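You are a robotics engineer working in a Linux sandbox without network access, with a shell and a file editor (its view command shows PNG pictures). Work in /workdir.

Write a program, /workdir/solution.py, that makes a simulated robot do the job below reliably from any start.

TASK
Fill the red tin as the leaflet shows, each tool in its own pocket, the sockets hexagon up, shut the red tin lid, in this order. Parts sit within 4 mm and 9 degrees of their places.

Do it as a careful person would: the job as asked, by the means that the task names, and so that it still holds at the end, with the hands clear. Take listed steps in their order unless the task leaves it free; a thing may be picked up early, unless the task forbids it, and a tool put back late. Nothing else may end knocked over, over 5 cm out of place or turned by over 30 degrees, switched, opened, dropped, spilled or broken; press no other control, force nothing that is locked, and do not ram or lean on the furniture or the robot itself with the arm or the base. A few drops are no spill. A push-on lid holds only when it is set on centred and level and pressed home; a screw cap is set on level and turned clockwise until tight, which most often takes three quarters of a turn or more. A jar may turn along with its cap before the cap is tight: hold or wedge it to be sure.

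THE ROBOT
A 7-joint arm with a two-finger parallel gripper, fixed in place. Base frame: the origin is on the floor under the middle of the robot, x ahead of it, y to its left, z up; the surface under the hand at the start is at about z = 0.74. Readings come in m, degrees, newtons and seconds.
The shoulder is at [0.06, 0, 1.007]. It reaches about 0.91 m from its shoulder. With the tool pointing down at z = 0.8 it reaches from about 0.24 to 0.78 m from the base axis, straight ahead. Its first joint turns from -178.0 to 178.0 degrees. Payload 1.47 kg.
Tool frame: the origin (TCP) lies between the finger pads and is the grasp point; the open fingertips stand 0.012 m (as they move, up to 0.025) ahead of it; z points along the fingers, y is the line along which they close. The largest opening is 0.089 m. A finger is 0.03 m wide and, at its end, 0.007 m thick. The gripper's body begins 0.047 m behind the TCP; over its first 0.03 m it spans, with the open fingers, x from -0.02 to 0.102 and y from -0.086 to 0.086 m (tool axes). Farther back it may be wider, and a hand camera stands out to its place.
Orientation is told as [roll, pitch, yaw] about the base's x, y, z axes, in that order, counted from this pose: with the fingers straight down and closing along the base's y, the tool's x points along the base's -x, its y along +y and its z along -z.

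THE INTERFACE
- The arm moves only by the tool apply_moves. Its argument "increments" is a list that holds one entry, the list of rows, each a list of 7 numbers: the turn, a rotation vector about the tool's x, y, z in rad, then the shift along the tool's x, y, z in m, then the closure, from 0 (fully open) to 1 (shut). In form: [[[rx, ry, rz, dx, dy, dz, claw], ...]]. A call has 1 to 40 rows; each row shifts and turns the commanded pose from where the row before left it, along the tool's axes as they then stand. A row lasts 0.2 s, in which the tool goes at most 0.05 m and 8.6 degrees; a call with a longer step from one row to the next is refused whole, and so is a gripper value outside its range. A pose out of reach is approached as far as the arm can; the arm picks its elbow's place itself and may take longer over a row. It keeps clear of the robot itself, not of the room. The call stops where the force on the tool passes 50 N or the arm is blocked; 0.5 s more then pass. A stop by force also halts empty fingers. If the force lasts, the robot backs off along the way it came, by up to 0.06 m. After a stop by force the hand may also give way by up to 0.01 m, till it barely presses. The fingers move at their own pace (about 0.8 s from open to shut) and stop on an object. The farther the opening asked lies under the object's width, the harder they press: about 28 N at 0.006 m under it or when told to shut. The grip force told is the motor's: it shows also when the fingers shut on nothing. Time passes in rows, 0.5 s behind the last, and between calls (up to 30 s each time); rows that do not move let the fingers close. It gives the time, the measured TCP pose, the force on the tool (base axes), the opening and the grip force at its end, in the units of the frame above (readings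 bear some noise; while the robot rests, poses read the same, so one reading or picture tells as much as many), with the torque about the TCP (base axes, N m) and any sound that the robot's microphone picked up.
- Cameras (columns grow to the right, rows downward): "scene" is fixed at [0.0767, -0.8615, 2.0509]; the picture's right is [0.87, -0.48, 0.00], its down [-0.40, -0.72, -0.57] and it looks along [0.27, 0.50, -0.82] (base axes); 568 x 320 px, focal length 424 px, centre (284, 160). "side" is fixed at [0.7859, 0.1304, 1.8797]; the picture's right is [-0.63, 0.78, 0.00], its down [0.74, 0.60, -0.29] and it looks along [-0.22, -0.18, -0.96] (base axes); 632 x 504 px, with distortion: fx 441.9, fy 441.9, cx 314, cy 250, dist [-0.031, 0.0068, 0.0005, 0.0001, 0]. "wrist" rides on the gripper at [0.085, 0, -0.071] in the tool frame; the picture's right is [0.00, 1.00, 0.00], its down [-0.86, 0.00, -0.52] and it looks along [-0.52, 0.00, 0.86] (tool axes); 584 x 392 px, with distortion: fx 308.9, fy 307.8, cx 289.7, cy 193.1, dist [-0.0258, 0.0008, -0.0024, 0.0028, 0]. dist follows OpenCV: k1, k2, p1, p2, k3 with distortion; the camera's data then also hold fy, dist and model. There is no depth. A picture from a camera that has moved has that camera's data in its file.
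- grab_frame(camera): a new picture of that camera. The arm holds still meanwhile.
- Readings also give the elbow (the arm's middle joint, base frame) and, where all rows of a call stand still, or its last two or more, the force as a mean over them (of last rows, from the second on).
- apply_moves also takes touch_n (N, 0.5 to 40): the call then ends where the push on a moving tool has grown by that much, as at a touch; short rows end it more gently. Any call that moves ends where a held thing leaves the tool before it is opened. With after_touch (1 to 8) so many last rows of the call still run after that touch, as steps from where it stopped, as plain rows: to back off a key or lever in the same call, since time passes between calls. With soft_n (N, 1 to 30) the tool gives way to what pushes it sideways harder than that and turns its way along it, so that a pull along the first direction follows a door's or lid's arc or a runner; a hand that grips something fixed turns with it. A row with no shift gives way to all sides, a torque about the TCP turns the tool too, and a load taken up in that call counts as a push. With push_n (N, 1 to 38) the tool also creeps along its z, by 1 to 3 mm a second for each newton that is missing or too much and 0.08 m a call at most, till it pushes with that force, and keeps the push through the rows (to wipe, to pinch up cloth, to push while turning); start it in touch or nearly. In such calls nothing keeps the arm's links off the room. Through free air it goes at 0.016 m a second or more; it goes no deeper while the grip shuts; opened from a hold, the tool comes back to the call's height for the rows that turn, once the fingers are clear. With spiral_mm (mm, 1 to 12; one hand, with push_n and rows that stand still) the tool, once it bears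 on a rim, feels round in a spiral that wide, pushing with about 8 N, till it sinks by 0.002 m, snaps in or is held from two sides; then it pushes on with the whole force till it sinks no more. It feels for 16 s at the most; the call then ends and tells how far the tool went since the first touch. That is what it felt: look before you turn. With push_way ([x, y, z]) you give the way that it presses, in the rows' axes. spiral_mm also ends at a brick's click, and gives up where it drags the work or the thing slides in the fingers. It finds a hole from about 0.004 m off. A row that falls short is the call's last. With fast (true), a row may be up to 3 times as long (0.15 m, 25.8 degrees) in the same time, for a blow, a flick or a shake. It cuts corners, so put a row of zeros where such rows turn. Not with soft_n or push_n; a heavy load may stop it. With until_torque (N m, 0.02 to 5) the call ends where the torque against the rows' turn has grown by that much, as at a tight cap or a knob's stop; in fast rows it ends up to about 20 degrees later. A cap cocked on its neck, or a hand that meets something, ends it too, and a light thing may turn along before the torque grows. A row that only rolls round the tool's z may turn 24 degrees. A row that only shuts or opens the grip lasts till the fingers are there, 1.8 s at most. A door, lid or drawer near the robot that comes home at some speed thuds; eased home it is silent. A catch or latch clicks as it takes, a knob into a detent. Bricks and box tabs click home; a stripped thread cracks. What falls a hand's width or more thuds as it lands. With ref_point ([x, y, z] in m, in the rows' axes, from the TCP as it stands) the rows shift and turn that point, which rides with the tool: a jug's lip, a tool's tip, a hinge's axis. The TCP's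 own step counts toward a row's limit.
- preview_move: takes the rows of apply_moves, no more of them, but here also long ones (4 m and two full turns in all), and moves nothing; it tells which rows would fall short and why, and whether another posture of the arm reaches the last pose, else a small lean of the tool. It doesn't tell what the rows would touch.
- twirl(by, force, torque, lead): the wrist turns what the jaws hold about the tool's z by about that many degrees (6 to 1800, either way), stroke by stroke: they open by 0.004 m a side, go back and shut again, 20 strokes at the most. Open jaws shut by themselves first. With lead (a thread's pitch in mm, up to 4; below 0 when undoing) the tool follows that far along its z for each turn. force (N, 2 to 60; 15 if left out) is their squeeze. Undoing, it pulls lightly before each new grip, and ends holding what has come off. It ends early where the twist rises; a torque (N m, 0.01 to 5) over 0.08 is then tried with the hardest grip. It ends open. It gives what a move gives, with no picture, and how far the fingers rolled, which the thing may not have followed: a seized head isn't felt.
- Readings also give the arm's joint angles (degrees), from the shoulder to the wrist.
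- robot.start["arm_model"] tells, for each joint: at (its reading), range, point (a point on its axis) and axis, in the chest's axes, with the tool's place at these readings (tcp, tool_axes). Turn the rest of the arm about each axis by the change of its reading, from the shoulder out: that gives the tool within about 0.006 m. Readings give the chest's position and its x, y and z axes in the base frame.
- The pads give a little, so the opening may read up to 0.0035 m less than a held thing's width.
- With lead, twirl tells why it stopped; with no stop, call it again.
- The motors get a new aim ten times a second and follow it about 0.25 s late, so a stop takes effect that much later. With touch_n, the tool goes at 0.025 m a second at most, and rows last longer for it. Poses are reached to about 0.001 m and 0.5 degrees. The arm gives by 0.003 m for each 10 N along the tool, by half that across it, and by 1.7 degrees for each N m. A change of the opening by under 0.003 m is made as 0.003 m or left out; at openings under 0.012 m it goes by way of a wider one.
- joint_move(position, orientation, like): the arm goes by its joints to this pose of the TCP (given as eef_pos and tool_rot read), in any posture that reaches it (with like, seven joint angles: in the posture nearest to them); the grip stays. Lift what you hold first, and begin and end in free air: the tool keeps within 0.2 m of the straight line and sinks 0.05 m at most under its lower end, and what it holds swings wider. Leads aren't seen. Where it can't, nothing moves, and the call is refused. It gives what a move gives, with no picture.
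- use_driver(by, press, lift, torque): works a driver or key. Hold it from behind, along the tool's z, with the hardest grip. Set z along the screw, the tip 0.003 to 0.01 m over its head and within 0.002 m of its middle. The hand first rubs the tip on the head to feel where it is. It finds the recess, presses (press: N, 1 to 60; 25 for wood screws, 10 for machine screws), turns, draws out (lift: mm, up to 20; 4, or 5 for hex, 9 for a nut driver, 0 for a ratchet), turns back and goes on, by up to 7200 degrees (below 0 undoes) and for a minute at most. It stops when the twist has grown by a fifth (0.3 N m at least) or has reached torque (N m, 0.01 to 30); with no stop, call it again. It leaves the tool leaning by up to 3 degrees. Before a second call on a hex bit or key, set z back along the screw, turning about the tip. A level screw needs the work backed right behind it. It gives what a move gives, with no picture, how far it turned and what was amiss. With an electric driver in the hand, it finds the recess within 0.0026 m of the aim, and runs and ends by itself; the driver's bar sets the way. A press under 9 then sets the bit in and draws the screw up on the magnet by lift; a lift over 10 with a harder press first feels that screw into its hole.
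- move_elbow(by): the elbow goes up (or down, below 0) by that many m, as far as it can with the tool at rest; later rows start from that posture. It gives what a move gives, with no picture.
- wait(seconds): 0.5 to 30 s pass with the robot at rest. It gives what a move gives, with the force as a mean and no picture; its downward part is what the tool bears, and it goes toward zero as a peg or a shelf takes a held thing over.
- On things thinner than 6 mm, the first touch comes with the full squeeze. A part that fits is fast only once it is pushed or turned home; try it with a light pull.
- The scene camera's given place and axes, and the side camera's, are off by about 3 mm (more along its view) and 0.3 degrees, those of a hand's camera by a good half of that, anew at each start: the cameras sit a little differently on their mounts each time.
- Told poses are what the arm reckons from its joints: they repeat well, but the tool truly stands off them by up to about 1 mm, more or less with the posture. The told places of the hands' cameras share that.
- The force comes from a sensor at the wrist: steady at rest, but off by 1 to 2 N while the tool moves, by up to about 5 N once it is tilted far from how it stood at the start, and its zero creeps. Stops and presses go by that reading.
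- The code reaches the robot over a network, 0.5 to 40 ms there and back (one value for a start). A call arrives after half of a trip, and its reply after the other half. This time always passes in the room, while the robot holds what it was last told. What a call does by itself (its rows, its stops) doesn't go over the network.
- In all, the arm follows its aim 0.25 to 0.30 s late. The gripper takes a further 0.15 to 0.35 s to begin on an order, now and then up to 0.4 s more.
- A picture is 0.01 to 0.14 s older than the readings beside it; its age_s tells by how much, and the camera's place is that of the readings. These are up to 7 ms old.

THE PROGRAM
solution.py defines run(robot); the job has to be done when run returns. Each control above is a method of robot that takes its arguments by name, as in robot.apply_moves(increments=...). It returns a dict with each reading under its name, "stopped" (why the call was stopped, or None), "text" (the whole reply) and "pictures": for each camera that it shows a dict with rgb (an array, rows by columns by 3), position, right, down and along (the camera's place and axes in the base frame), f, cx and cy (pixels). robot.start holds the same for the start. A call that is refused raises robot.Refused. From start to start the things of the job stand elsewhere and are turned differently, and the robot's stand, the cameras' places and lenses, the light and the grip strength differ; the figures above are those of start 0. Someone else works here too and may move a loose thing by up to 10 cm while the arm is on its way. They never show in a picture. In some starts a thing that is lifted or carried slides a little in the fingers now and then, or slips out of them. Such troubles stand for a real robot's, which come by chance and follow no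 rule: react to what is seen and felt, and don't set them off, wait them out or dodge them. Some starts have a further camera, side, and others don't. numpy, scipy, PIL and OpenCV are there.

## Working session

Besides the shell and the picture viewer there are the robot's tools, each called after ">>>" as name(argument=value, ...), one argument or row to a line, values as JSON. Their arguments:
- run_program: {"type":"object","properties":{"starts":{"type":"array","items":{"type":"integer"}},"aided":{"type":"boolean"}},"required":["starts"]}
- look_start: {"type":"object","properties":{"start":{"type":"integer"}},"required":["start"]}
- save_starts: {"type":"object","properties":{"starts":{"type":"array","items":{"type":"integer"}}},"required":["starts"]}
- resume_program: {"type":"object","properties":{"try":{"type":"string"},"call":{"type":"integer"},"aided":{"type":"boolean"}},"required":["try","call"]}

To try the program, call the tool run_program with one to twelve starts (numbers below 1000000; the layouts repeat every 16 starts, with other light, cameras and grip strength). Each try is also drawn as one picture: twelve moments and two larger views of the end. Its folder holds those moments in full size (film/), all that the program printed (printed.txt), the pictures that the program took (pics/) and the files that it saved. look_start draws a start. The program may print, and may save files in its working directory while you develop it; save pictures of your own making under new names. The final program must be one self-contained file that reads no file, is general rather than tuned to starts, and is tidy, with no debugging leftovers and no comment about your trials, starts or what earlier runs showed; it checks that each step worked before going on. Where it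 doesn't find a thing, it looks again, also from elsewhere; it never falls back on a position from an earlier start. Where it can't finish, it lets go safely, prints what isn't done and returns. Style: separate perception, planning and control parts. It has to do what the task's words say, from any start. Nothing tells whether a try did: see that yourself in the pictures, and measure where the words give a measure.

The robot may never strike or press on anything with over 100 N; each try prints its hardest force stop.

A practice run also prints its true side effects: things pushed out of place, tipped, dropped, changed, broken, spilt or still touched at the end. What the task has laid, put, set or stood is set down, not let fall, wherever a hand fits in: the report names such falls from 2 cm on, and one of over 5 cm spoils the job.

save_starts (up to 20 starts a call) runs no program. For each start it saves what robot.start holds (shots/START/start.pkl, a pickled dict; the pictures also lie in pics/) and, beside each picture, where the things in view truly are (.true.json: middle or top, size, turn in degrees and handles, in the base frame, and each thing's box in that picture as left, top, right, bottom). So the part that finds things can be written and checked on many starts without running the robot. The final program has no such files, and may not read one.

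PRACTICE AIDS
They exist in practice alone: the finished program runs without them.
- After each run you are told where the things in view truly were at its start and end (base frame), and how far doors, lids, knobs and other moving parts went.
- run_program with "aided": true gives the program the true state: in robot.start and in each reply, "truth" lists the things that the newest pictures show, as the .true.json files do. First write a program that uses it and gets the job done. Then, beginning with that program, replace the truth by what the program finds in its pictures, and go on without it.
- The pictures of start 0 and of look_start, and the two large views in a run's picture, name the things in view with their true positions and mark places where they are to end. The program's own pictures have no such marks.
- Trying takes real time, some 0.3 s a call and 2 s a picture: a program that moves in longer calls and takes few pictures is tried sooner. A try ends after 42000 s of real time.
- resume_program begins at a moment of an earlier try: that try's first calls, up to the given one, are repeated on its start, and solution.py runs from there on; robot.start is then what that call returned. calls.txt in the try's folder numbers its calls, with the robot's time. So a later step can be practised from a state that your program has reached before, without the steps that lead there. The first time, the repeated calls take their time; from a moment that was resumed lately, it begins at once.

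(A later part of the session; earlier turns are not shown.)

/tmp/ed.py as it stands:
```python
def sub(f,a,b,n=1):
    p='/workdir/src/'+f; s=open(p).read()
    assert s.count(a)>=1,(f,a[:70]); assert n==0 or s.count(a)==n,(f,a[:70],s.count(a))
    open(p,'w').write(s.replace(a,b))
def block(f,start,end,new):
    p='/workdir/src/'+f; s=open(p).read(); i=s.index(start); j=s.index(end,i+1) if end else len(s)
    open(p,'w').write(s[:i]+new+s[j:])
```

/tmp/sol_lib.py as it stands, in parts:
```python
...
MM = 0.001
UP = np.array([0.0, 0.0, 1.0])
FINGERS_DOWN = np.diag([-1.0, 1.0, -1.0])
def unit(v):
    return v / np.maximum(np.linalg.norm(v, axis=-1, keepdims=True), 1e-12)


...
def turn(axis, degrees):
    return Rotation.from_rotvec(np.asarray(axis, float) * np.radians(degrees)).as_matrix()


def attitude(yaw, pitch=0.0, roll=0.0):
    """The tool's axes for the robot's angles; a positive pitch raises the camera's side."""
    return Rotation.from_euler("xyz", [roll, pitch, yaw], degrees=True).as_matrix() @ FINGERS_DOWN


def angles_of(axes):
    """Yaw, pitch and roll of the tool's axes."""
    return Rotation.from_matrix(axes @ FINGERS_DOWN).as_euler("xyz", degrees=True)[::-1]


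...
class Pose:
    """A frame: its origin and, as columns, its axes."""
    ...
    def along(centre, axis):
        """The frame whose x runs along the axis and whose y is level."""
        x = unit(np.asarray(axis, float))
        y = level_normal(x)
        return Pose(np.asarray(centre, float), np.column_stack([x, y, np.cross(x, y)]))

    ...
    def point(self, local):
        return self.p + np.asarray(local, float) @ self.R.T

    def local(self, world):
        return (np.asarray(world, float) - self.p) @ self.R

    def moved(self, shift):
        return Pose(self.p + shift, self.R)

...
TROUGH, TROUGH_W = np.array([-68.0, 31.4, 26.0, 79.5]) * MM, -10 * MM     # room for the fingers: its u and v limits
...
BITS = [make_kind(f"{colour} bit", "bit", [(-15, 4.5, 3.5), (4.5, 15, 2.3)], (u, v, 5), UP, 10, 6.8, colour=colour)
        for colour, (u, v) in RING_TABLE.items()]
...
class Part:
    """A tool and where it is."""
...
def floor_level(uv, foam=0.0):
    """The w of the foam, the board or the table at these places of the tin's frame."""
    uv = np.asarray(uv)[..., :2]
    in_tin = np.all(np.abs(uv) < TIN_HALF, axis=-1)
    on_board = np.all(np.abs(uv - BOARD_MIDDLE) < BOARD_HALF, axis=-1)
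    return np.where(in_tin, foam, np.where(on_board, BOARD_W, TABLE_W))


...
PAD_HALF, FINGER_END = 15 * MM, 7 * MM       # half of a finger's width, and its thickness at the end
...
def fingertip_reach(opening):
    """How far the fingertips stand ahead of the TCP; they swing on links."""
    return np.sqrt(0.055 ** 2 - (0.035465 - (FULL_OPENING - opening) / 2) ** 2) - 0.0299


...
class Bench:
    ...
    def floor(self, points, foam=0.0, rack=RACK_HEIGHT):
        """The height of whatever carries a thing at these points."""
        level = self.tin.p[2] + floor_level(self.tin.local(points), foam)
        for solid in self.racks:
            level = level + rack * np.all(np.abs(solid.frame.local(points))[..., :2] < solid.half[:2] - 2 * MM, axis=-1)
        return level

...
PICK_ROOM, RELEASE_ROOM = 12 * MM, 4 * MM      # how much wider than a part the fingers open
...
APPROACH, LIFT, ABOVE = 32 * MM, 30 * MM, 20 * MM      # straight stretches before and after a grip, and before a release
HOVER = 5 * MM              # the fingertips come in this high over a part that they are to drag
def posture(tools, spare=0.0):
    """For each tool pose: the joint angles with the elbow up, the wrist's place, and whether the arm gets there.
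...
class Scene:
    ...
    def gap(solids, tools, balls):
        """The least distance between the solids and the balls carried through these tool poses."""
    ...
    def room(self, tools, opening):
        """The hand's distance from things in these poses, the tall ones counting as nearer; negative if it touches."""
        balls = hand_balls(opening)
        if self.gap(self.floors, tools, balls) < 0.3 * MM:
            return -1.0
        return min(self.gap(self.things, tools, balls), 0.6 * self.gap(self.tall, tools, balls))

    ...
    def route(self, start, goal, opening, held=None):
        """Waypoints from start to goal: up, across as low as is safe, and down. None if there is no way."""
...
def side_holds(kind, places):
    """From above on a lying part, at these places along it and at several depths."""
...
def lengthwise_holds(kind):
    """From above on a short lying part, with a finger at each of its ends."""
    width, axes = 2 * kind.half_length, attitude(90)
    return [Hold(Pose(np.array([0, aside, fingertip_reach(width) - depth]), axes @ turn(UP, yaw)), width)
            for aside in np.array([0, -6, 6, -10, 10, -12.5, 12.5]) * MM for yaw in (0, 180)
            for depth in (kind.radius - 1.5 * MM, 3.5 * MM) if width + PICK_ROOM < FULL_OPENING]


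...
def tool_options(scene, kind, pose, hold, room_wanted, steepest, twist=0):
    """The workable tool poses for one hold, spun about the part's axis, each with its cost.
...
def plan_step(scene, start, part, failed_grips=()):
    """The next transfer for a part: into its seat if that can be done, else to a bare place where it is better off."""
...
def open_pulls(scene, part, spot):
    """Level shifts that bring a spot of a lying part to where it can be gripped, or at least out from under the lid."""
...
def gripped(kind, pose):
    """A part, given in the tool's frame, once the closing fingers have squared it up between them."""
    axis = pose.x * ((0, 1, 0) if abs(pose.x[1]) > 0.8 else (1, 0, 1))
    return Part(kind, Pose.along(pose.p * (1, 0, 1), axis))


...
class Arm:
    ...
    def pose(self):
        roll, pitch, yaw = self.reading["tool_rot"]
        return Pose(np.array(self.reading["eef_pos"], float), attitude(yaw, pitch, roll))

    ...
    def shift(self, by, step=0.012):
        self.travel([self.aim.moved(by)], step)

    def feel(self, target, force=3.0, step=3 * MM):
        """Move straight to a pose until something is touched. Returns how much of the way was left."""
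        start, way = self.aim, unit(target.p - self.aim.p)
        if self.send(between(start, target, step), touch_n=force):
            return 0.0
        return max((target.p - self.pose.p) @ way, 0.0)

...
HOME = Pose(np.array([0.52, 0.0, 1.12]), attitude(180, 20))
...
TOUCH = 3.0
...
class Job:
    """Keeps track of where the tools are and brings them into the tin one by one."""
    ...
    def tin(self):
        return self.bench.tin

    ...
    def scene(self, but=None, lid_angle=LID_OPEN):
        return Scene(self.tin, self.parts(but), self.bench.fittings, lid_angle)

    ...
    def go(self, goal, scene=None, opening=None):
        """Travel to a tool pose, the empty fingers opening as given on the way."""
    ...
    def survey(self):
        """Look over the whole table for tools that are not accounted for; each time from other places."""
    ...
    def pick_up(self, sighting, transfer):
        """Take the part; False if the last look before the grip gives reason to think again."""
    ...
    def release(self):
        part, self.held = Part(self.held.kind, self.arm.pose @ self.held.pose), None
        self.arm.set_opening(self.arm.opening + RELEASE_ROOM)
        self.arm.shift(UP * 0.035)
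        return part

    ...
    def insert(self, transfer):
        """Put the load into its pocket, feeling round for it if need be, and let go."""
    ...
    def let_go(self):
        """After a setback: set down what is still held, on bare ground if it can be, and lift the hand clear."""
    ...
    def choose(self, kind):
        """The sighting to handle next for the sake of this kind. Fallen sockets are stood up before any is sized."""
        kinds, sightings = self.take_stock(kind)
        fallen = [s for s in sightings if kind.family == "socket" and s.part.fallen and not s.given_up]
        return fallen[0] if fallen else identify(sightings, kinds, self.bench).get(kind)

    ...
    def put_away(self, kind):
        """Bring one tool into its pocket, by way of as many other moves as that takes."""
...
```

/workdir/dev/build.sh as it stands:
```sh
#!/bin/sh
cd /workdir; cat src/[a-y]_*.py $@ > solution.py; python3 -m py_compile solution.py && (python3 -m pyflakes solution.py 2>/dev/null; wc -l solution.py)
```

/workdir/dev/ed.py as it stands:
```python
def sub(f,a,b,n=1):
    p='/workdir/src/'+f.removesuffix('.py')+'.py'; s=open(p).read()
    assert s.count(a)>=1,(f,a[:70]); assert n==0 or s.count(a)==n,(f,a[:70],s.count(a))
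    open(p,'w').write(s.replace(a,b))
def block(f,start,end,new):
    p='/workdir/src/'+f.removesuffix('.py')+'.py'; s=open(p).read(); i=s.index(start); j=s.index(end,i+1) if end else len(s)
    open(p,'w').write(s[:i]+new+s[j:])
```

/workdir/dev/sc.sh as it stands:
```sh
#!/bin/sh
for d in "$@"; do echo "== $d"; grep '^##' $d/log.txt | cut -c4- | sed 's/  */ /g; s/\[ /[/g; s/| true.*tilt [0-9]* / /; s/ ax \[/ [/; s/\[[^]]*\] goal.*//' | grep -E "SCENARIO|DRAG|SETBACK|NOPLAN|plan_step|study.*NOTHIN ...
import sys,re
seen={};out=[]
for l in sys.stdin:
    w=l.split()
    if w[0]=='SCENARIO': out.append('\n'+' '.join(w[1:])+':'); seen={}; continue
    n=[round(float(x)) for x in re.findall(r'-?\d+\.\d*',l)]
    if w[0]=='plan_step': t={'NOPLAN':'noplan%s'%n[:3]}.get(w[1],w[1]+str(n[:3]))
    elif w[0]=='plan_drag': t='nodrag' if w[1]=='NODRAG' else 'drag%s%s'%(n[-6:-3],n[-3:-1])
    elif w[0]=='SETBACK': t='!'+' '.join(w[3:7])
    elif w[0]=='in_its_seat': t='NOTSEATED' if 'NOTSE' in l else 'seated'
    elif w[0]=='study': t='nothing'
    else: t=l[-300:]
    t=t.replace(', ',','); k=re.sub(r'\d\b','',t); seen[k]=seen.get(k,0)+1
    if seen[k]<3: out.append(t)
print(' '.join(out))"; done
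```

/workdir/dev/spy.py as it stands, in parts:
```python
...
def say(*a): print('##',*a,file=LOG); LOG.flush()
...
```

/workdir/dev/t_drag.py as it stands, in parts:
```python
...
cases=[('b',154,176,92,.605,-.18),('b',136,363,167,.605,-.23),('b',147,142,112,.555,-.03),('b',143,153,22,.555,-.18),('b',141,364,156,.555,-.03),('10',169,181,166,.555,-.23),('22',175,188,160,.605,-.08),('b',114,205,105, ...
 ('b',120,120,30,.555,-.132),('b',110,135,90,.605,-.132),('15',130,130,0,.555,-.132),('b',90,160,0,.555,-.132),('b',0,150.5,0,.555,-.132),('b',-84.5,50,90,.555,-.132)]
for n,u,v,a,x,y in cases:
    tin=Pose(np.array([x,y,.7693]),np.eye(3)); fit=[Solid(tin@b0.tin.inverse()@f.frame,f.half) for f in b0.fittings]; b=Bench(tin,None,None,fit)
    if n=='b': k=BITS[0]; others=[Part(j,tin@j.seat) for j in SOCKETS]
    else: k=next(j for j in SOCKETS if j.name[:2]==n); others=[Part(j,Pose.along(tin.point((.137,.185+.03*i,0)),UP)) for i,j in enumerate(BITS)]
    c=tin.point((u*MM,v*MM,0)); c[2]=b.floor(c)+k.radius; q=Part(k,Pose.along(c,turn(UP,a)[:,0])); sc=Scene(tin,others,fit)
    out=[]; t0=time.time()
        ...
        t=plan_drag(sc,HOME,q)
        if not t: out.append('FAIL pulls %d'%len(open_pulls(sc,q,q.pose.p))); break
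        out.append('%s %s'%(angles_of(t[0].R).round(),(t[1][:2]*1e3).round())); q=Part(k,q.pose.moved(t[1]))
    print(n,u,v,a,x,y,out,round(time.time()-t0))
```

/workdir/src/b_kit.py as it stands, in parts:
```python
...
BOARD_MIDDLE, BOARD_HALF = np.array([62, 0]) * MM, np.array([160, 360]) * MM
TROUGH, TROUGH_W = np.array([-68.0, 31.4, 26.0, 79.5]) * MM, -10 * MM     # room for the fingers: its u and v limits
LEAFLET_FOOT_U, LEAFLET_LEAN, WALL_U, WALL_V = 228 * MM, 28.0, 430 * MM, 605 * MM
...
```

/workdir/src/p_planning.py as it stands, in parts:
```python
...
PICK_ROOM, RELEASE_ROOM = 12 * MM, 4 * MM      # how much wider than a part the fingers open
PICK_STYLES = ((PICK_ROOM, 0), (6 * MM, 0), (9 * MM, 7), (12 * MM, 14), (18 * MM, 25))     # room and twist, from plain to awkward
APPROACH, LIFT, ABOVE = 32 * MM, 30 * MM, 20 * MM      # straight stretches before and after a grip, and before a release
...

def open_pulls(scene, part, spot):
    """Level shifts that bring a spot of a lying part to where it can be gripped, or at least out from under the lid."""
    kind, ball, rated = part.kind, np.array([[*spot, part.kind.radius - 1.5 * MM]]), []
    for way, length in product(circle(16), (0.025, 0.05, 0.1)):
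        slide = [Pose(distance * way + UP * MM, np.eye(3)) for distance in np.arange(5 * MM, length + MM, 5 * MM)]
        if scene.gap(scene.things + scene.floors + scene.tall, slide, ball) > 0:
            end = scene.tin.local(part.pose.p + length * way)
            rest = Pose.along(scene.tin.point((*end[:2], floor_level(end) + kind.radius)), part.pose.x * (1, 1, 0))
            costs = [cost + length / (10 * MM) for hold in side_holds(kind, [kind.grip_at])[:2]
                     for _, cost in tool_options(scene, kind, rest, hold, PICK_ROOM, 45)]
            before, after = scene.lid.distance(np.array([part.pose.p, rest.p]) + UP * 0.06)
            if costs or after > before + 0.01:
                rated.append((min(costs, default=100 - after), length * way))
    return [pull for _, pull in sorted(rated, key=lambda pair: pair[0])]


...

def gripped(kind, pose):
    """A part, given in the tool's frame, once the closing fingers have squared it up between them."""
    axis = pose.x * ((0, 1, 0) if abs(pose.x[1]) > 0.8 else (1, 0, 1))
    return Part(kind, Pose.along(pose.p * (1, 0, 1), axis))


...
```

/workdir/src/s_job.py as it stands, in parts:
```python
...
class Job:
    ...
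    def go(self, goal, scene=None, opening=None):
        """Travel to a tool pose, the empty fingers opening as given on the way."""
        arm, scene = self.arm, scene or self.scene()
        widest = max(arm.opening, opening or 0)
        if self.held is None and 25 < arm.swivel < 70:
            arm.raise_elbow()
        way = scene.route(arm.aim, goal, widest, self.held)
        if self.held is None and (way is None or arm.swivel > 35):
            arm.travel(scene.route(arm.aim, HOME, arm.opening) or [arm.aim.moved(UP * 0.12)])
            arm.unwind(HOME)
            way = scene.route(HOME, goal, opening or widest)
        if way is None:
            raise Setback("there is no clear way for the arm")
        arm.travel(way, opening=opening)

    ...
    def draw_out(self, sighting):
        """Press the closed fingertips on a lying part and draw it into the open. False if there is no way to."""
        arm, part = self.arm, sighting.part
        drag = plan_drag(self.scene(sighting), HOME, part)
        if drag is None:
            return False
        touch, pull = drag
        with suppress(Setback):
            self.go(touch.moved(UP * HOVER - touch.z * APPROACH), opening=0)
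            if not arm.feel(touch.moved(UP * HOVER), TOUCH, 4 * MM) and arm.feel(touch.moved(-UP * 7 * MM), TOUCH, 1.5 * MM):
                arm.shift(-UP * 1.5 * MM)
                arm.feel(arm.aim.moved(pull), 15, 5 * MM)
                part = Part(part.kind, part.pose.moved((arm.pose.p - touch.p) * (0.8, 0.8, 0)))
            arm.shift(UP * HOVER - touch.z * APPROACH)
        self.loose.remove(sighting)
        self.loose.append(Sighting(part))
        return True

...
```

```bash
cd /workdir && python3 - <<'E'
import sys; sys.path.insert(0,'dev')
from ed import *
block('p_planning','def open_pulls(','def gripped(kind','''def open_pulls(scene, start, part):
    """Shifts that slide a lying part along its axis to where it can be gripped; short ones toward free room first."""
    kind, axis = part.kind, unit(part.pose.x * (1, 1, 0))
    ball = np.array([[*part.pose.p + UP * MM, kind.radius - 1.5 * MM]])

    def room_after(pull):
        return scene.gap(scene.things + scene.tall, [Pose(pull, np.eye(3))], ball)

    for length in (0.025, 0.05, 0.1):
        for pull in sorted((length * axis, -length * axis), key=room_after, reverse=True):
            slide = [Pose(share * pull, np.eye(3)) for share in np.linspace(0.2, 1, 17)]
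            end = scene.tin.local(part.pose.p + pull)
            rest = Part(kind, Pose.along(scene.tin.point((*end[:2], floor_level(end) + kind.radius)), axis))
            if scene.gap(scene.things + scene.floors + scene.tall, slide, ball) > 0 and plan_step(scene, start, rest):
                yield pull


def fingertip_poses(spot, leans, yaws):
    """Poses of the closed fingers with their end face, or its lowest edge, on a spot."""
    for (pitch, roll), yaw in product(leans, yaws):
        axes = attitude(yaw, pitch, roll)
        lowest = -np.sign(np.round(axes[2], 3)) * (PAD_HALF, FINGER_END, 0) + (0, 0, fingertip_reach(0))
        for aside in product((0,) if pitch else (0, -11 * MM, 11 * MM), (0,) if roll else (0, -4 * MM, 4 * MM)):
            yield Pose(spot - axes @ (lowest + (*aside, 0)), axes)


def plan_drag(scene, start, part):
    """Where the closed fingertips press on a lying part that cannot be gripped, and the pull that frees it; or None.

    From a groove of the foam, an edge of the fingertips draws it into the trough.
    """
    tin, (first, last, radius) = scene.tin, max(part.kind.body, key=lambda piece: piece[1] - piece[0])
    top = tin.local(part.pose.point(((first + last) / 2, 0, 0)) + UP * radius)
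    if top[2] < floor_level(top) + 1.5 * MM:
        way = TROUGH[2:].mean() - top[1]
        pulls, top = [tin.y * way] * (abs(way) > 6 * MM), (top[0], top[1] + np.sign(way) * 9 * MM, 1 * MM)
        leans, yaws = product([0], (35, -35, 25, -25, 15, -15)), (90, 270)
    else:
        pulls = open_pulls(scene, start, part)
        leans, yaws = sorted(product((0, 20, -20, 35, 55), (0, 20, -20, 45, -45)), key=np.linalg.norm), range(0, 360, 15)
    tools = list(fingertip_poses(tin.point(top), leans, angles_of(tin.R @ FINGERS_DOWN)[0] + np.array(yaws)))
    tools = [tool for tool, reached in zip(tools, posture(tools)[2]) if reached and scene.room([tool], 0) > 0]
    for pull in pulls:
        for clearance, tool in product((2 * MM, 0), tools):
            way = [tool.moved(share * pull + back) for share in np.linspace(0, 1, 9)
                   for back in (0, UP * HOVER - tool.z * APPROACH / 2, UP * HOVER - tool.z * APPROACH)]
            if scene.room(way, 0) > clearance and posture(way)[2].all() and scene.route(start, way[2], 0):
                return tool, pull
    return None


''')
sub('p_planning','(18 * MM, 25))     # room and twist, from plain to awkward','(18 * MM, 25), (4 * MM, 0), (5 * MM, 7))')
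sub('p_planning','PICK_STYLES = (','# How much wider than a part the fingers open, and how far askew they stand to it: from plain to awkward.\nPICK_STYLES = (')
sub('b_kit','79.5]) * MM, -10 * MM','79.5]) * MM, -12 * MM')
sub('s_job','way = scene.route(HOME, goal, opening or widest)','way = scene.route(HOME, goal, widest if opening is None else opening)')
block('s_job','            if not arm.feel(touch.moved(UP * HOVER), TOUCH','            arm.shift(UP * HOVER - touch.z','''            if arm.feel(touch.moved(UP * HOVER), TOUCH, 4 * MM) < 2 * MM:
                stages = int(np.linalg.norm(pull) / (10 * MM)) + 1
                for _ in range(stages):
                    arm.feel(Pose(np.r_[arm.aim.p[:2], touch.p[2] - 10 * MM], touch.R), TOUCH, 1.5 * MM)
                    arm.shift(-UP * 1.5 * MM)
                    arm.feel(arm.aim.moved(pull / stages), 15, 4 * MM)
                    arm.shift(UP * 2.5 * MM)
                part = Part(part.kind, part.pose.moved((arm.pose.p - touch.p) * (0.85, 0.85, 0)))
''')
E
sed -i 's/len(open_pulls(sc,q,q.pose.p))/len(list(open_pulls(sc,HOME,q)))/' dev/t_drag.py
python3 - <<'E'
s=open('/workdir/dev/t_drag.py').read()
s=s.replace("('b',0,150.5,0,.555,-.132),('b',-84.5,50,90,.555,-.132)]","('g',-54,43,82,.555,-.132),('g',-53,41,90,.605,-.082),('g',14,120,90,.605,-.082),('g',14,120,90,.555,-.232),('g',16,14,90,.555,-.232),('g',14,-25,90,.555,-.182),('g',-20,110,90,.605,-.232),('g',-52,6,90,.555,-.032)]")
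s=s.replace("if n=='b':","if n in 'bg':").replace("c[2]=b.floor(c)+k.radius;","c[2]=b.floor(c)+k.radius-(n=='g')*(.012 if 30<v<70 else .008);")
s=s.replace("q=Part(k,q.pose.moved(t[1]))","q=Part(k,q.pose.moved(t[1]-UP*.004*(n=='g')))")
open('/workdir/dev/t_drag.py','w').write(s)
E
python3 dev/t_drag.py | tail -20
```

```text
[ -32.  -339.    -9.8] [13.5  4.5  7.5]
[ -53.  -296.    -9.8] [13.5  5.5  7.5]
[-55.  153.5  -9.8] [3.  9.5 7.5]
[ -55.  -153.    -9.8] [2.5 9.5 7.5]
[-86.5 114.5  -9.8] [9.  2.  7.5]
[ -86.  -115.5   -9.8] [9.  2.5 7.5]
b 154 176 92 0.605 -0.18 ['FAIL pulls 0'] 23
b 136 363 167 0.605 -0.23 ['FAIL pulls 3'] 4
b 147 142 112 0.555 -0.03 ['FAIL pulls 0'] 22
b 143 153 22 0.555 -0.18 ['FAIL pulls 0'] 17
b 141 364 156 0.555 -0.03 ['[150.  55. -20.] [-23.  10.]', 'GRIP'] 2
10 169 181 166 0.555 -0.23 ['[-135.    0.   20.] [24. -6.]', 'GRIP'] 6
22 175 188 160 0.605 -0.08 ['[-135.    0.   20.] [23. -9.]', 'GRIP'] 6
b 114 205 105 0.555 -0.132 ['[75.  0.  0.] [-6. 24.]', 'GRIP'] 4
b 120 120 30 0.555 -0.132 ['FAIL pulls 0'] 18
b 110 135 90 0.605 -0.132 ['FAIL pulls 1'] 27
15 130 130 0 0.555 -0.132 ['FAIL pulls 0'] 20
b 90 160 0 0.555 -0.132 ['FAIL pulls 2'] 26
g -54 43 82 0.555 -0.132 ['GRIP'] 1
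g -53 41 90 0.605 -0.082 ['GRIP'] 1Traceback (most recent call last):
  File "/workdir/dev/t_drag.py", line 14, in <module>
    t=plan_drag(sc,HOME,q)
  File "/tmp/sol_lib.py", line 1439, in plan_drag
    pulls, top = [tin.y * way] * (abs(way) > 6 * MM), (top[0], top[1] + np.sign(way) * 9 * MM, 1 * MM)
                 ~~~~~~~~~~~~~~^~~~~~~~~~~~~~~~~~~~~
TypeError: can't multiply sequence by non-int of type 'numpy.bool'
```

```bash
cd /workdir && python3 - <<'E'
import sys; sys.path.insert(0,'dev')
from ed import *
block('p_planning','def open_pulls(','def fingertip_poses','''def open_pulls(scene, part):
    """Shifts that slide a lying part to where it can be gripped; first those along its axis, since it rolls across it."""
    kind, axis = part.kind, unit(part.pose.x * (1, 1, 0))
    ball = np.array([[*part.pose.p + UP * MM, kind.radius - 1.5 * MM]])
    holds = side_holds(kind, [kind.grip_at])[:2] + lengthwise_holds(kind)[::3]

    def room_after(pull):
        return scene.gap(scene.things + scene.tall, [Pose(pull, np.eye(3))], ball)

    for askew, length in product((0, 25, 50, 80), (0.025, 0.05, 0.1)):
        ways = [length * turn(UP, angle) @ axis for angle in {askew, -askew, 180 + askew, 180 - askew}]
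        for pull in sorted(ways, key=room_after, reverse=True):
            slide = [Pose(share * pull, np.eye(3)) for share in np.linspace(0.2, 1, 17)]
            end = scene.tin.local(part.pose.p + pull)
            rest = Pose.along(scene.tin.point((*end[:2], floor_level(end) + kind.radius)), axis)
            if (scene.gap(scene.things + scene.floors + scene.tall, slide, ball) > 0
                    and any(tool_options(scene, kind, rest, hold, PICK_ROOM, 45) for hold in holds)):
                yield pull


''')
sub('p_planning','pulls = open_pulls(scene, start, part)','pulls = open_pulls(scene, part)')
sub('p_planning','''        pulls, top = [tin.y * way] * (abs(way) > 6 * MM), (top[0], top[1] + np.sign(way) * 9 * MM, 1 * MM)
''','''        pulls = [tin.y * way] if abs(way) > 6 * MM else []
        top = (top[0], top[1] + np.sign(way) * 9 * MM, 1 * MM)
''')
sub('p_planning','    for pull in pulls:\n        for clearance','    for pull in pulls if tools else ():\n        for clearance')
E
sed -i 's/open_pulls(sc,HOME,q)/open_pulls(sc,q)/' dev/t_drag.py; python3 dev/t_drag.py | tail -20
```

```text
b 154 176 92 0.605 -0.18 ['[-120.    0.   20.] [20. 46.]', 'GRIP'] 3
b 136 363 167 0.605 -0.23 ['FAIL pulls 14'] 2
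b 147 142 112 0.555 -0.03 ['FAIL pulls 1'] 4
b 143 153 22 0.555 -0.18 ['[150.  20.  45.] [-88.  47.]', 'GRIP'] 4
b 141 364 156 0.555 -0.03 ['[150.  55. -20.] [-46.  20.]', 'GRIP'] 2
10 169 181 166 0.555 -0.23 ['[ 60.  20. -20.] [ 19. -16.]', 'GRIP'] 6
22 175 188 160 0.605 -0.08 ['[-150.    0.   20.] [ 9. 49.]', 'GRIP'] 4
b 114 205 105 0.555 -0.132 ['[75.  0.  0.] [-6. 24.]', 'GRIP'] 3
b 120 120 30 0.555 -0.132 ['FAIL pulls 1'] 4
b 110 135 90 0.605 -0.132 ['FAIL pulls 3'] 3
15 130 130 0 0.555 -0.132 ['FAIL pulls 1'] 5
b 90 160 0 0.555 -0.132 ['[105.   0.   0.] [-23.  11.]', 'GRIP'] 4
g -54 43 82 0.555 -0.132 ['GRIP'] 1
g -53 41 90 0.605 -0.082 ['GRIP'] 1
g 14 120 90 0.605 -0.082 ['[90.  0. 25.] [ -0. -62.]', 'GRIP'] 3
g 14 120 90 0.555 -0.232 ['[90.  0. 25.] [ -0. -62.]', 'GRIP'] 3
g 16 14 90 0.555 -0.232 ['[90.  0. 25.] [ 0. 44.]', 'GRIP'] 3
g 14 -25 90 0.555 -0.182 ['[90.  0. 25.] [ 0. 83.]', 'GRIP'] 3
g -20 110 90 0.605 -0.232 ['[90.  0. 25.] [ -0. -52.]', 'GRIP'] 3
g -52 6 90 0.555 -0.032 ['[90.  0. 35.] [ 0. 52.]', 'GRIP'] 3
```

```bash
cd /workdir && cat src/d_evidence.py | sed -n 1,135p; grep -n "LID_OPEN" src/*.py | cut -c1-150
```

```text
# ======================================================================================
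# Perception: what in a picture is a tool
# ======================================================================================

BRIGHT, ANY, WOODEN, KNOWN = range(4)
WORK_AREA = np.array([(-0.31, 0.23), (-0.55, 0.55)])      # u and v limits of the search for loose things


@dataclass(frozen=True, eq=False)
class Bench:
    """What stays put: the tin, the tone of the wood, the tones of the foam and its rings, and the fittings."""
    tin: Pose
    wood: np.ndarray = None
    tints: dict = None
    fittings: tuple = ()

    @property
    def racks(self):
        return list(filter(is_rack, self.fittings))

    def floor(self, points, foam=0.0, rack=RACK_HEIGHT):
        """The height of whatever carries a thing at these points."""
        level = self.tin.p[2] + floor_level(self.tin.local(points), foam)
        for solid in self.racks:
            level = level + rack * np.all(np.abs(solid.frame.local(points))[..., :2] < solid.half[:2] - 2 * MM, axis=-1)
        return level

    def stands(self, kind, where):
        """A socket or bit standing there on each level within reach of its foot; a bit in the rack stands in its hole."""
        foot = where + np.vstack([np.zeros(3), 9 * MM * circle(8)])
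        rack = RACK_HEIGHT - RACK_HOLE * (kind.family == "bit")
        levels = np.unique([self.floor(foot, foam, rack) for foam in (0.0, -kind.sink)])
        return [Part(kind, Pose.along(np.r_[where[:2], level + kind.half_length], UP)) for level in levels]


def ground_points(view, tin, w):
    """Where each pixel's ray meets a level of the tin's frame, as u and v."""
    rays = view.rays
    reach = (tin.p[2] + w - view.camera.p[2]) / np.minimum(rays[..., 2:], -1e-3)
    return tin.local(view.camera.p + rays * reach)[..., :2]


def surfaces(view, tin):
    """Masks of the pixels that would show the table, the board and the foam if nothing lay on them."""
    clear = view.free > 0.5
    for solid in (lid_solid(tin, LID_OPEN), leaflet_solid(tin, LEAFLET_FROM_V)):
        clear &= ~view.shows(solid.grown(4 * MM))
    beside_tin = clear & ~view.shows(tin_solid(tin).grown(2 * MM))
    table = np.all(np.abs(ground_points(view, tin, TABLE_W) - WORK_AREA.mean(1)) < np.ptp(WORK_AREA, axis=1) / 2 + 0.015, -1)
    board = np.all(np.abs(ground_points(view, tin, BOARD_W) - BOARD_MIDDLE) < BOARD_HALF - 2.5 * MM, axis=-1)
    foam = np.all([np.abs(ground_points(view, tin, w)) < TIN_HALF - 5 * MM for w in (0, RIM_W)], axis=(0, -1))
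    return table & beside_tin & ~view.shows(board_solid(tin).grown(2 * MM)), board & beside_tin, foam & clear


def wood_tone(views, tin):
    """The usual tone of the wood in this light."""
    return np.median(np.concatenate([view.tone[::3, ::3][surfaces(view, tin)[0][::3, ::3]] for view in views]), axis=0)


def foam_tints(views, tin):
    """The tones of the coloured rings, and of the holes in them, in this light."""
    def tint(points):
        seen = [view.at(view.tone, points)[view.at(view.free, points) > 0.5] for view in views]
        return np.median(np.concatenate(seen), axis=0)

    tints = {colour: tint(tin.point(mark + 6 * MM * circle(16))) for colour, mark in zip(RING_TABLE, RING_MARKS)}
    return {**tints, "hole": tint(tin.point(RING_MARKS))}


def backdrop(tone, bare, size):
    """The tone of the bare ground, carried on smoothly under whatever covers it."""
    small = cv2.resize(tone, None, fx=0.25, fy=0.25, interpolation=cv2.INTER_AREA)
    bare = cv2.resize(bare.astype(np.float32), None, fx=0.25, fy=0.25, interpolation=cv2.INTER_AREA) > 0.9
    guess = np.median(small[bare] if bare.any() else small.reshape(-1, 3), axis=0)
    for spread, tolerance in ((4 * size, 3), (2 * size, 3), (size, 2), (size / 2, 2)):
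        unlike = np.linalg.norm((small - guess) / (0.25, 0.08, 0.06), axis=-1) / tolerance
        weight = (bare / (1 + unlike ** 4)).astype(np.float32)
        total = cv2.GaussianBlur(small * weight[..., None], (0, 0), spread / 4)
        guess = (total + 0.03 * guess) / (cv2.GaussianBlur(weight, (0, 0), spread / 4)[..., None] + 0.03)
    return cv2.resize(guess.astype(np.float32), tone.shape[1::-1])


def soft(x):
    """0 well below one, 1 well above it."""
    x = np.maximum(x, 0) ** 4
    return x / (1 + x)


def disc(radius):
    return cv2.getStructuringElement(cv2.MORPH_ELLIPSE, (2 * int(radius) + 1,) * 2)


class Evidence:
    """Per pixel of a view: does it stand out brightly, stand out at all, show a wooden fitting, and does it count?"""

    def __init__(self, view, bench, known=()):
        self.view, tin = view, bench.tin
        tone, per_metre = view.tone, view.focal[0] / (view.camera.p[2] - tin.p[2] - BOARD_W)
        slope = np.hypot(*np.gradient(cv2.GaussianBlur(tone[..., 0], (0, 0), 0.8)))
        warmer, greener = np.moveaxis(tone - bench.wood, -1, 0)[1:]
        like_wood = 1 - soft(np.hypot(warmer / np.where(warmer < 0, 0.18, 0.34), greener / 0.13))
        self.maps = np.zeros(tone.shape[:2] + (4,), np.float32)
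        table, board, foam = surfaces(view, tin)
        for mask, scales in ((table, (0.3, 0.2, 0.13)), (board, (0.2, 0.11, 0.1)), (foam, (0.45, 0.25, 0.15))):
            if mask.sum() < 400:
                continue
            busy = (slope > 2.5 * np.median(slope[mask]) + 0.015) & ndimage.binary_erosion(mask, iterations=2)
            busy = cv2.morphologyEx(busy.astype(np.uint8), cv2.MORPH_CLOSE, disc(0.006 * per_metre))
            wooden = like_wood * (mask is board)
            bare = mask & (busy == 0) & (wooden < 0.5)
            ground = backdrop(tone, bare, 0.01 * per_metre)
            dark = soft((ground[..., 0] - tone[..., 0]) / 0.55)
            off, to_lit = (tone - ground) / scales, (np.median(tone[bare if bare.any() else mask], axis=0) - ground) / scales
            off -= to_lit * np.clip(dot(off, to_lit) / (dot(to_lit, to_lit) + 1e-6), 0, 1)[..., None]     # a shadow's edge
            off[..., 0] = np.maximum(off[..., 0], 0)
            bright = soft(np.linalg.norm(off, axis=-1)).astype(np.float32) * cv2.dilate(busy, disc(2))
            bright = cv2.morphologyEx(bright * (1 - wooden) * mask, cv2.MORPH_CLOSE, disc(0.0015 * per_metre))
            filled = cv2.morphologyEx(np.maximum(bright, dark * (1 - wooden) * mask), cv2.MORPH_CLOSE, disc(0.004 * per_metre))
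            layers = [bright, filled * (1 - wooden), wooden, np.ones_like(dark)]
            self.maps[mask] = np.dstack(layers)[mask]
        for rack in bench.racks:
            self.mark_rack(rack, tone, per_metre)
        self.maps = cv2.GaussianBlur(self.maps, (0, 0), 1.3)
        self.maps *= np.clip((-unit(view.rays)[..., 2:] - 0.55) / 0.25, 0, 1).astype(np.float32)      # flat sights tell little
        self.erase([tin.point(mark + 10 * MM * circle(8)) for mark in MARKS])
        self.discount(known)

    def mark_rack(self, rack, tone, per_metre):
        """On the rack's plain top any change of tone stands out, but for its black, empty holes."""
        wooden = cv2.morphologyEx((self.maps[..., WOODEN] > 0.5).astype(np.uint8), cv2.MORPH_CLOSE, disc(0.008 * per_metre))
        top = self.view.shows(Solid(rack.frame.moved(UP * rack.half[2]), np.r_[rack.half[:2] - 2 * MM, 0.1 * MM]))
        top &= cv2.erode(wooden, disc(0.0015 * per_metre + 1)) > 0
        if top.sum() > 200:
            off = tone - backdrop(tone, top, 0.02 * per_metre)
            unlike = soft(np.linalg.norm(off / (0.22, 0.14, 0.09), axis=-1))
src/b_kit.py:17:LID_OPEN, LID_LENGTH, LID_DEPTH = 130.0, 161 * MM, 24.2 * MM
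src/d_evidence.py:46:    for solid in (lid_solid(tin, LID_OPEN), leaflet_solid(tin, LEAFLET_FROM_V)):
src/f_details.py:193:    rough = max(np.arange(0, LID_OPEN + 1, 5), key=covered)
src/f_details.py:194:    return max(np.clip(rough + np.arange(-4, 5), 0, LID_OPEN), key=covered)
src/p_planning.py:87:    def __init__(self, tin, parts=(), fittings=(), lid_angle=LID_OPEN):
src/s_job.py:36:    def scene(self, but=None, lid_angle=LID_OPEN):
src/t_lid.py:50:    angle, clicks = LID_OPEN, job.arm.clicks
```

```bash
cd /workdir && cat > dev/scenario.py <<'E'

# ---- development: lay bits in awkward places on purpose, then let the job fetch them
PIC_LIMIT=420
SCEN={-232:[(114,200,270,1),(14,5,90,0),(-20,10,90,0),(112,300,180,1)],
      -132:[(-52,5,90,0),(14,112,90,0),(115,205,270,0),(160,260,270,1)],
      -82:[(-20,105,90,0),(14,112,90,0),(112,260,180,0),(60,366,180,1)],
      -182:[(-52,110,90,0),(14,-33,90,0),(115,200,270,1),(-20,105,90,0)]}
def fill(s):
    s.survey(); arm=s.arm
    for kind,(u,v,yaw,force) in zip(BITS[3:]+BITS[:3],SCEN[min(SCEN,key=lambda y:abs(y-s.tin.p[1]*1e3))]):
        SPY[0].kind=kind.name.replace(' ','')[:9]
        with suppress(Setback):
            sighting=s.choose(kind); t=plan_step(s.scene(sighting),HOME,Part(kind,sighting.part.pose))
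            if not s.pick_up(sighting,t): continue
            for y,pitch in product((yaw,yaw+180),(58,50,42)):
                R=s.tin.R@attitude(y,pitch); c=s.tin.point((u*MM,v*MM,floor_level((u*MM,v*MM))+.016))
                tool=Pose(c-R@s.held.pose.p,R)
                if s.scene().route(arm.aim,tool.moved(UP*.03),arm.opening,s.held) and posture([tool])[2][0]: break
            s.go(tool.moved(UP*.03)); arm.feel(tool.moved(-UP*.012),TOUCH,2*MM); arm.shift(UP*.001); s.release()
            say('SCENARIO',kind.name,u,v)
        if s.held is not None: s.let_go()
        real=globals()['plan_step']; first=[force]
        def once(sc,st,p,*a):
            if first[0] and not p.standing: first[0]=0; return None
            return real(sc,st,p,*a)
        globals()['plan_step']=once
        s.put_away(kind); globals()['plan_step']=real
        if kind not in s.seated: break
Job.fill=fill
E
dev/build.sh dev/spy.py dev/scenario.py
```

```text
2146 solution.py
```

>>> run_program(
  starts=[16,17,18,19],
  aided=true,
)

```text
start 16: the program ran to its end; ended at 1568 s after 831 calls; force stops 0; side effects: none; picture: runs/023_start16/film.png
truly, at the start (base frame, m): twenty-two millimetre chrome socket middle [0.747, 0.106, 0.767], turned -126.0 degrees; nineteen millimetre chrome socket middle [0.411, -0.107, 0.755], turned -107.0 degrees; seventeen millimetre chrome socket middle [0.51, -0.003, 0.767], turned -30.0 degrees; fifteen millimetre chrome socket middle [0.628, -0.056, 0.767], turned 8.0 degrees; fourteen millimetre chrome socket middle [0.452, 0.172, 0.755], turned -54.0 degrees; thirteen millimetre chrome socket middle [0.519, 0.152, 0.749], turned -180.0 degrees; twelve millimetre chrome socket middle [0.659, 0.023, 0.767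], turned -32.0 degrees; eleven millimetre chrome socket middle [0.726, -0.052, 0.767], turned -166.0 degrees; ten millimetre chrome socket middle [0.474, 0.043, 0.767], turned -7.0 degrees; red cross bit middle [0.692, -0.017, 0.769], turned -90.0 degrees; yellow hex bit middle [0.692, 0.103, 0.769], turned -90.0 degrees; green star bit middle [0.692, 0.013, 0.769], turned -90.0 degrees; blue flat bit middle [0.692, -0.047, 0.769], turned -90.0 degrees; orange square bit middle [0.692, 0.043, 0.769], turned -90.0 degrees; white triangle bit middle [0.692, 0.073, 0.769], turned -90.0 degrees; large knurled ratchet middle [0.58, -0.432, 0.771], turned 0.0 degrees
truly, at the end (base frame, m): twenty-two millimetre chrome socket middle [0.747, 0.106, 0.767], turned -127.0 degrees; nineteen millimetre chrome socket middle [0.411, -0.107, 0.755], turned -107.0 degrees; seventeen millimetre chrome socket middle [0.51, -0.003, 0.767], turned -31.0 degrees; fifteen millimetre chrome socket middle [0.628, -0.056, 0.767], turned 8.0 degrees; fourteen millimetre chrome socket middle [0.452, 0.172, 0.755], turned -54.0 degrees; thirteen millimetre chrome socket middle [0.519, 0.152, 0.749], turned -180.0 degrees; twelve millimetre chrome socket middle [0.659, 0.023, 0.767], turned -32.0 degrees; eleven millimetre chrome socket middle [0.726, -0.052, 0.767], turned -166.0 degrees; ten millimetre chrome socket middle [0.474, 0.043, 0.767], turned -7.0 degrees; large knurled ratchet middle [0.581, -0.432, 0.771], turned 0.0 degrees; small knurled ratchet middle [0.569, -0.484, 0.772], turned 0.0 degrees; long chrome extension middle [0.426, -0.467, 0.747], turned -89.0 degrees; short chrome extension middle [0.495, -0.6, 0.756], turned 54.0 degrees; red tin lid middle [0.703, -0.232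, 0.822], turned to 130.0 degrees (shut 0.0, open 130.0); red tin middle [0.555, -0.232, 0.762], turned -90.0 degrees; socket set leaflet middle [0.88, 0.152, 0.873], turned -90.0 degrees
truly, parts that move: red tin lid turns from 0 (shut) to 130 (open) degrees: 130 at the start, 130 to 130 on the way, 130 at the end
Not in the tin: 22 mm socket, 19 mm socket, 17 mm socket, 15 mm socket, 14 mm socket, 13 mm socket, 12 mm socket, 11 mm socket, 10 mm socket, red bit, yellow bit, green bit, white bit, large ratchet, small ratchet, long extension, short extension
The lid is not shut.

start 17: the program ran to its end; ended at 407 s after 204 calls; force stops 0; side effects: none; picture: runs/023_start17/film.png
truly, at the start (base frame, m): twenty-two millimetre chrome socket middle [0.633, 0.149, 0.767], turned 73.0 degrees; nineteen millimetre chrome socket middle [0.421, 0.204, 0.755], turned -83.0 degrees; seventeen millimetre chrome socket middle [0.421, 0.091, 0.755], turned -4.0 degrees; fifteen millimetre chrome socket middle [0.724, 0.073, 0.767], turned 16.0 degrees; fourteen millimetre chrome socket middle [0.487, 0.252, 0.75], turned 179.0 degrees; thirteen millimetre chrome socket middle [0.559, 0.135, 0.767], turned -90.0 degrees; twelve millimetre chrome socket middle [0.592, 0.207, 0.767], turned -19.0 degrees; eleven millimetre chrome socket middle [0.596, 0.059, 0.767], turned -139.0 degrees; ten millimetre chrome socket middle [0.487, 0.157, 0.767], turned -166.0 degrees; red cross bit middle [0.692, 0.083, 0.769], turned -90.0 degrees; yellow hex bit middle [0.692, 0.203, 0.769], turned -90.0 degrees; green star bit middle [0.692, 0.113, 0.769], turned -90.0 degrees; blue flat bit middle [0.692, 0.053, 0.769], turned -90.0 degrees; orange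 square bit middle [0.692, 0.143, 0.769], turned -90.0 degrees; white triangle bit middle [0.692, 0.173, 0.769], turned -90.0 degrees; large knurled ratchet middle [0.58, -0.332, 0.771], turned 0.0 degrees
truly, at the end (base frame, m): twenty-two millimetre chrome socket middle [0.633, 0.149, 0.767], turned 73.0 degrees; nineteen millimetre chrome socket middle [0.421, 0.204, 0.755], turned -83.0 degrees; seventeen millimetre chrome socket middle [0.421, 0.091, 0.755], turned -4.0 degrees; fifteen millimetre chrome socket middle [0.724, 0.073, 0.767], turned 16.0 degrees; fourteen millimetre chrome socket middle [0.487, 0.252, 0.75], turned 179.0 degrees; thirteen millimetre chrome socket middle [0.559, 0.135, 0.767], turned -90.0 degrees; twelve millimetre chrome socket middle [0.592, 0.207, 0.767], turned -19.0 degrees; eleven millimetre chrome socket middle [0.596, 0.059, 0.767], turned -139.0 degrees; ten millimetre chrome socket middle [0.487, 0.157, 0.767], turned -166.0 degrees; blue flat bit middle [0.504, -0.074, 0.76], turned 180.0 degrees; large knurled ratchet middle [0.581, -0.332, 0.771], turned 0.0 degrees; small knurled ratchet middle [0.569, -0.384, 0.772], turned 0.0 degrees; long chrome extension middle [0.42, -0.278, 0.747], turned 71.0 degrees; short chrome extension middle [0.505, -0.524, 0.753], turned -76.0 degrees; red tin lid middle [0.703, -0.132, 0.822], turned to 130.0 degrees (shut 0.0, open 130.0); red tin middle [0.555, -0.132, 0.762], turned -90.0 degrees
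truly, parts that move: red tin lid turns from 0 (shut) to 130 (open) degrees: 130 at the start, 130 to 130 on the way, 130 at the end
Not in the tin: 22 mm socket, 19 mm socket, 17 mm socket, 15 mm socket, 14 mm socket, 13 mm socket, 12 mm socket, 11 mm socket, 10 mm socket, red bit, yellow bit, green bit, blue bit, orange bit, white bit, large ratchet, small ratchet, long extension, short extension
The lid is not shut.

start 18: the program ran to its end; ended at 884 s after 453 calls; force stops 0; side effects: none; picture: runs/023_start18/film.png
truly, at the start (base frame, m): twenty-two millimetre chrome socket middle [0.631, 0.206, 0.767], turned -59.0 degrees; nineteen millimetre chrome socket middle [0.525, 0.125, 0.767], turned -113.0 degrees; seventeen millimetre chrome socket middle [0.591, 0.13, 0.767], turned 104.0 degrees; fifteen millimetre chrome socket middle [0.648, 0.114, 0.767], turned -88.0 degrees; fourteen millimetre chrome socket middle [0.531, 0.224, 0.767], turned -4.0 degrees; thirteen millimetre chrome socket middle [0.473, 0.092, 0.755], turned -111.0 degrees; twelve millimetre chrome socket middle [0.621, 0.307, 0.749], turned 1.0 degrees; eleven millimetre chrome socket middle [0.704, 0.097, 0.767], turned -13.0 degrees; ten millimetre chrome socket middle [0.492, 0.314, 0.755], turned -153.0 degrees; red cross bit middle [0.742, 0.133, 0.769], turned -90.0 degrees; yellow hex bit middle [0.742, 0.253, 0.769], turned -90.0 degrees; green star bit middle [0.742, 0.163, 0.769], turned -90.0 degrees; blue flat bit middle [0.742, 0.103, 0.769], turned -90.0 degrees; orange square bit middle [0.742, 0.193, 0.769], turned -90.0 degrees; white triangle bit middle [0.742, 0.223, 0.769], turned -90.0 degrees; large knurled ratchet middle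 [0.631, -0.282, 0.771], turned 0.0 degrees
truly, at the end (base frame, m): twenty-two millimetre chrome socket middle [0.631, 0.206, 0.767], turned -59.0 degrees; nineteen millimetre chrome socket middle [0.525, 0.125, 0.767], turned -113.0 degrees; seventeen millimetre chrome socket middle [0.591, 0.13, 0.767], turned 104.0 degrees; fifteen millimetre chrome socket middle [0.648, 0.114, 0.767], turned -88.0 degrees; fourteen millimetre chrome socket middle [0.531, 0.224, 0.767], turned -4.0 degrees; thirteen millimetre chrome socket middle [0.473, 0.092, 0.755], turned -111.0 degrees; twelve millimetre chrome socket middle [0.621, 0.307, 0.749], turned 1.0 degrees; eleven millimetre chrome socket middle [0.704, 0.097, 0.767], turned -13.0 degrees; ten millimetre chrome socket middle [0.492, 0.314, 0.755], turned -153.0 degrees; blue flat bit middle [0.591, -0.007, 0.764], turned 63.0 degrees; large knurled ratchet middle [0.631, -0.282, 0.771], turned 0.0 degrees; small knurled ratchet middle [0.619, -0.334, 0.772], turned 0.0 degrees; long chrome extension middle [0.617, -0.376, 0.765], turned 0.0 degrees; short chrome extension middle [0.57, -0.491, 0.747], turned -38.0 degrees; red tin lid middle [0.753, -0.082, 0.822], turned to 130.0 degrees (shut 0.0, open 130.0); red tin middle [0.605, -0.082, 0.762], turned -90.0 degrees
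truly, parts that move: red tin lid turns from 0 (shut) to 130 (open) degrees: 130 at the start, 130 to 130 on the way, 130 at the end
Not in the tin: 22 mm socket, 19 mm socket, 17 mm socket, 15 mm socket, 14 mm socket, 13 mm socket, 12 mm socket, 11 mm socket, 10 mm socket, red bit, yellow bit, green bit, blue bit, orange bit, white bit, large ratchet, small ratchet, long extension, short extension
The lid is not shut.

start 19: the program ran to its end; ended at 2226 s after 1383 calls; force stops 0; side effects: none; picture: runs/023_start19/film.png
truly, at the start (base frame, m): twenty-two millimetre chrome socket middle [0.747, 0.088, 0.767], turned -70.0 degrees; nineteen millimetre chrome socket middle [0.42, -0.037, 0.753], turned 95.0 degrees; seventeen millimetre chrome socket middle [0.421, 0.078, 0.755], turned 146.0 degrees; fifteen millimetre chrome socket middle [0.638, 0.03, 0.767], turned 134.0 degrees; fourteen millimetre chrome socket middle [0.508, 0.096, 0.767], turned 11.0 degrees; thirteen millimetre chrome socket middle [0.524, -0.003, 0.767], turned -128.0 degrees; twelve millimetre chrome socket middle [0.751, 0.188, 0.755], turned 66.0 degrees; eleven millimetre chrome socket middle [0.659, -0.018, 0.767], turned 33.0 degrees; ten millimetre chrome socket middle [0.482, 0.21, 0.755], turned -173.0 degrees; red cross bit middle [0.692, 0.033, 0.769], turned -90.0 degrees; yellow hex bit middle [0.692, 0.153, 0.769], turned -90.0 degrees; green star bit middle [0.692, 0.063, 0.769], turned -90.0 degrees; blue flat bit middle [0.692, 0.003, 0.769], turned -90.0 degrees; orange square bit middle [0.692, 0.093, 0.769], turned -90.0 degrees; white triangle bit middle [0.692, 0.123, 0.769], turned -90.0 degrees; large knurled ratchet middle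 [0.581, -0.382, 0.771], turned 0.0 degrees
truly, at the end (base frame, m): twenty-two millimetre chrome socket middle [0.747, 0.088, 0.767], turned -70.0 degrees; nineteen millimetre chrome socket middle [0.42, -0.037, 0.753], turned 95.0 degrees; seventeen millimetre chrome socket middle [0.421, 0.078, 0.755], turned 146.0 degrees; fifteen millimetre chrome socket middle [0.638, 0.03, 0.767], turned 134.0 degrees; fourteen millimetre chrome socket middle [0.508, 0.096, 0.767], turned 11.0 degrees; thirteen millimetre chrome socket middle [0.524, -0.003, 0.767], turned -128.0 degrees; twelve millimetre chrome socket middle [0.751, 0.188, 0.755], turned 66.0 degrees; eleven millimetre chrome socket middle [0.659, -0.018, 0.767], turned 33.0 degrees; ten millimetre chrome socket middle [0.482, 0.21, 0.755], turned -173.0 degrees; orange square bit middle [0.567, -0.207, 0.765], turned 59.0 degrees; large knurled ratchet middle [0.58, -0.382, 0.771], turned 0.0 degrees; small knurled ratchet middle [0.569, -0.434, 0.772], turned 0.0 degrees; long chrome extension middle [0.567, -0.476, 0.765], turned 0.0 degrees; short chrome extension middle [0.54, -0.554, 0.755], turned 77.0 degrees; red tin lid middle [0.701, -0.181, 0.822], turned to 130.0 degrees (shut 0.0, open 130.0); red tin middle [0.553, -0.181, 0.762], turned -90.0 degrees
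truly, parts that move: red tin lid turns from 0 (shut) to 130 (open) degrees: 130 at the start, 130 to 130 on the way, 130 at the end
Not in the tin: 22 mm socket, 19 mm socket, 17 mm socket, 15 mm socket, 14 mm socket, 13 mm socket, 12 mm socket, 11 mm socket, 10 mm socket, red bit, yellow bit, green bit, orange bit, white bit, large ratchet, small ratchet, long extension, short extension
The lid is not shut.
```

```bash
cd /workdir; dev/sc.sh runs/023*
```

```text
== runs/023_start16
SEAT[-90,0,0] 
blue bit 114 200: drag[30,0,0][-12,22] VIA[93,0,0] VIA[89,60,0] SEAT[105,0,0] seated SEAT[90,0,0] 
orange bit 14 5: noplan[14,12,-5] drag[90,0,25][0,46] VIA[-98,43,7] !fingers did not close VIA[104,7,0] !fingers did not close VIA[106,42,0] nodrag VIA[90,60,0] SEAT[90,0,0] seated SEAT[90,0,0] 
white bit -20 10: noplan[-20,23,-3] drag[15,0,0][0,25] VIA[92,6,0] VIA[89,60,0] nothing
== runs/023_start17
SEAT[-90,0,0] 
blue bit -52 5: noplan[-51,14,-2] drag[90,0,35][0,44] noplan[-51,51,-9] drag[90,0,35][0,7] noplan[-51,58,-9] nodrag
== runs/023_start18
SEAT[-90,0,0] 
blue bit -20 105: noplan[-20,115,-3] drag[90,0,35][0,-57] noplan[-18,102,-2] drag[90,0,35][0,-44] noplan[-15,74,-4] drag[90,0,25][0,-17] noplan[-14,74,-4] drag[90,0,25][0,-17]
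== runs/023_start19
SEAT[-105,-6,0] 
blue bit -52 110: noplan[-51,115,-3] drag[90,0,35][0,-57] VIA[85,-32,0] !fingers did not close VIA[90,-6,0] VIA[88,58,0] SEAT[90,0,0] seated SEAT[90,0,0] 
orange bit 14 -33: noplan[12,-27,-4] drag[90,0,25][0,85] nothing noplan[13,-27,-5] drag[90,0,25][0,85] nothing
```

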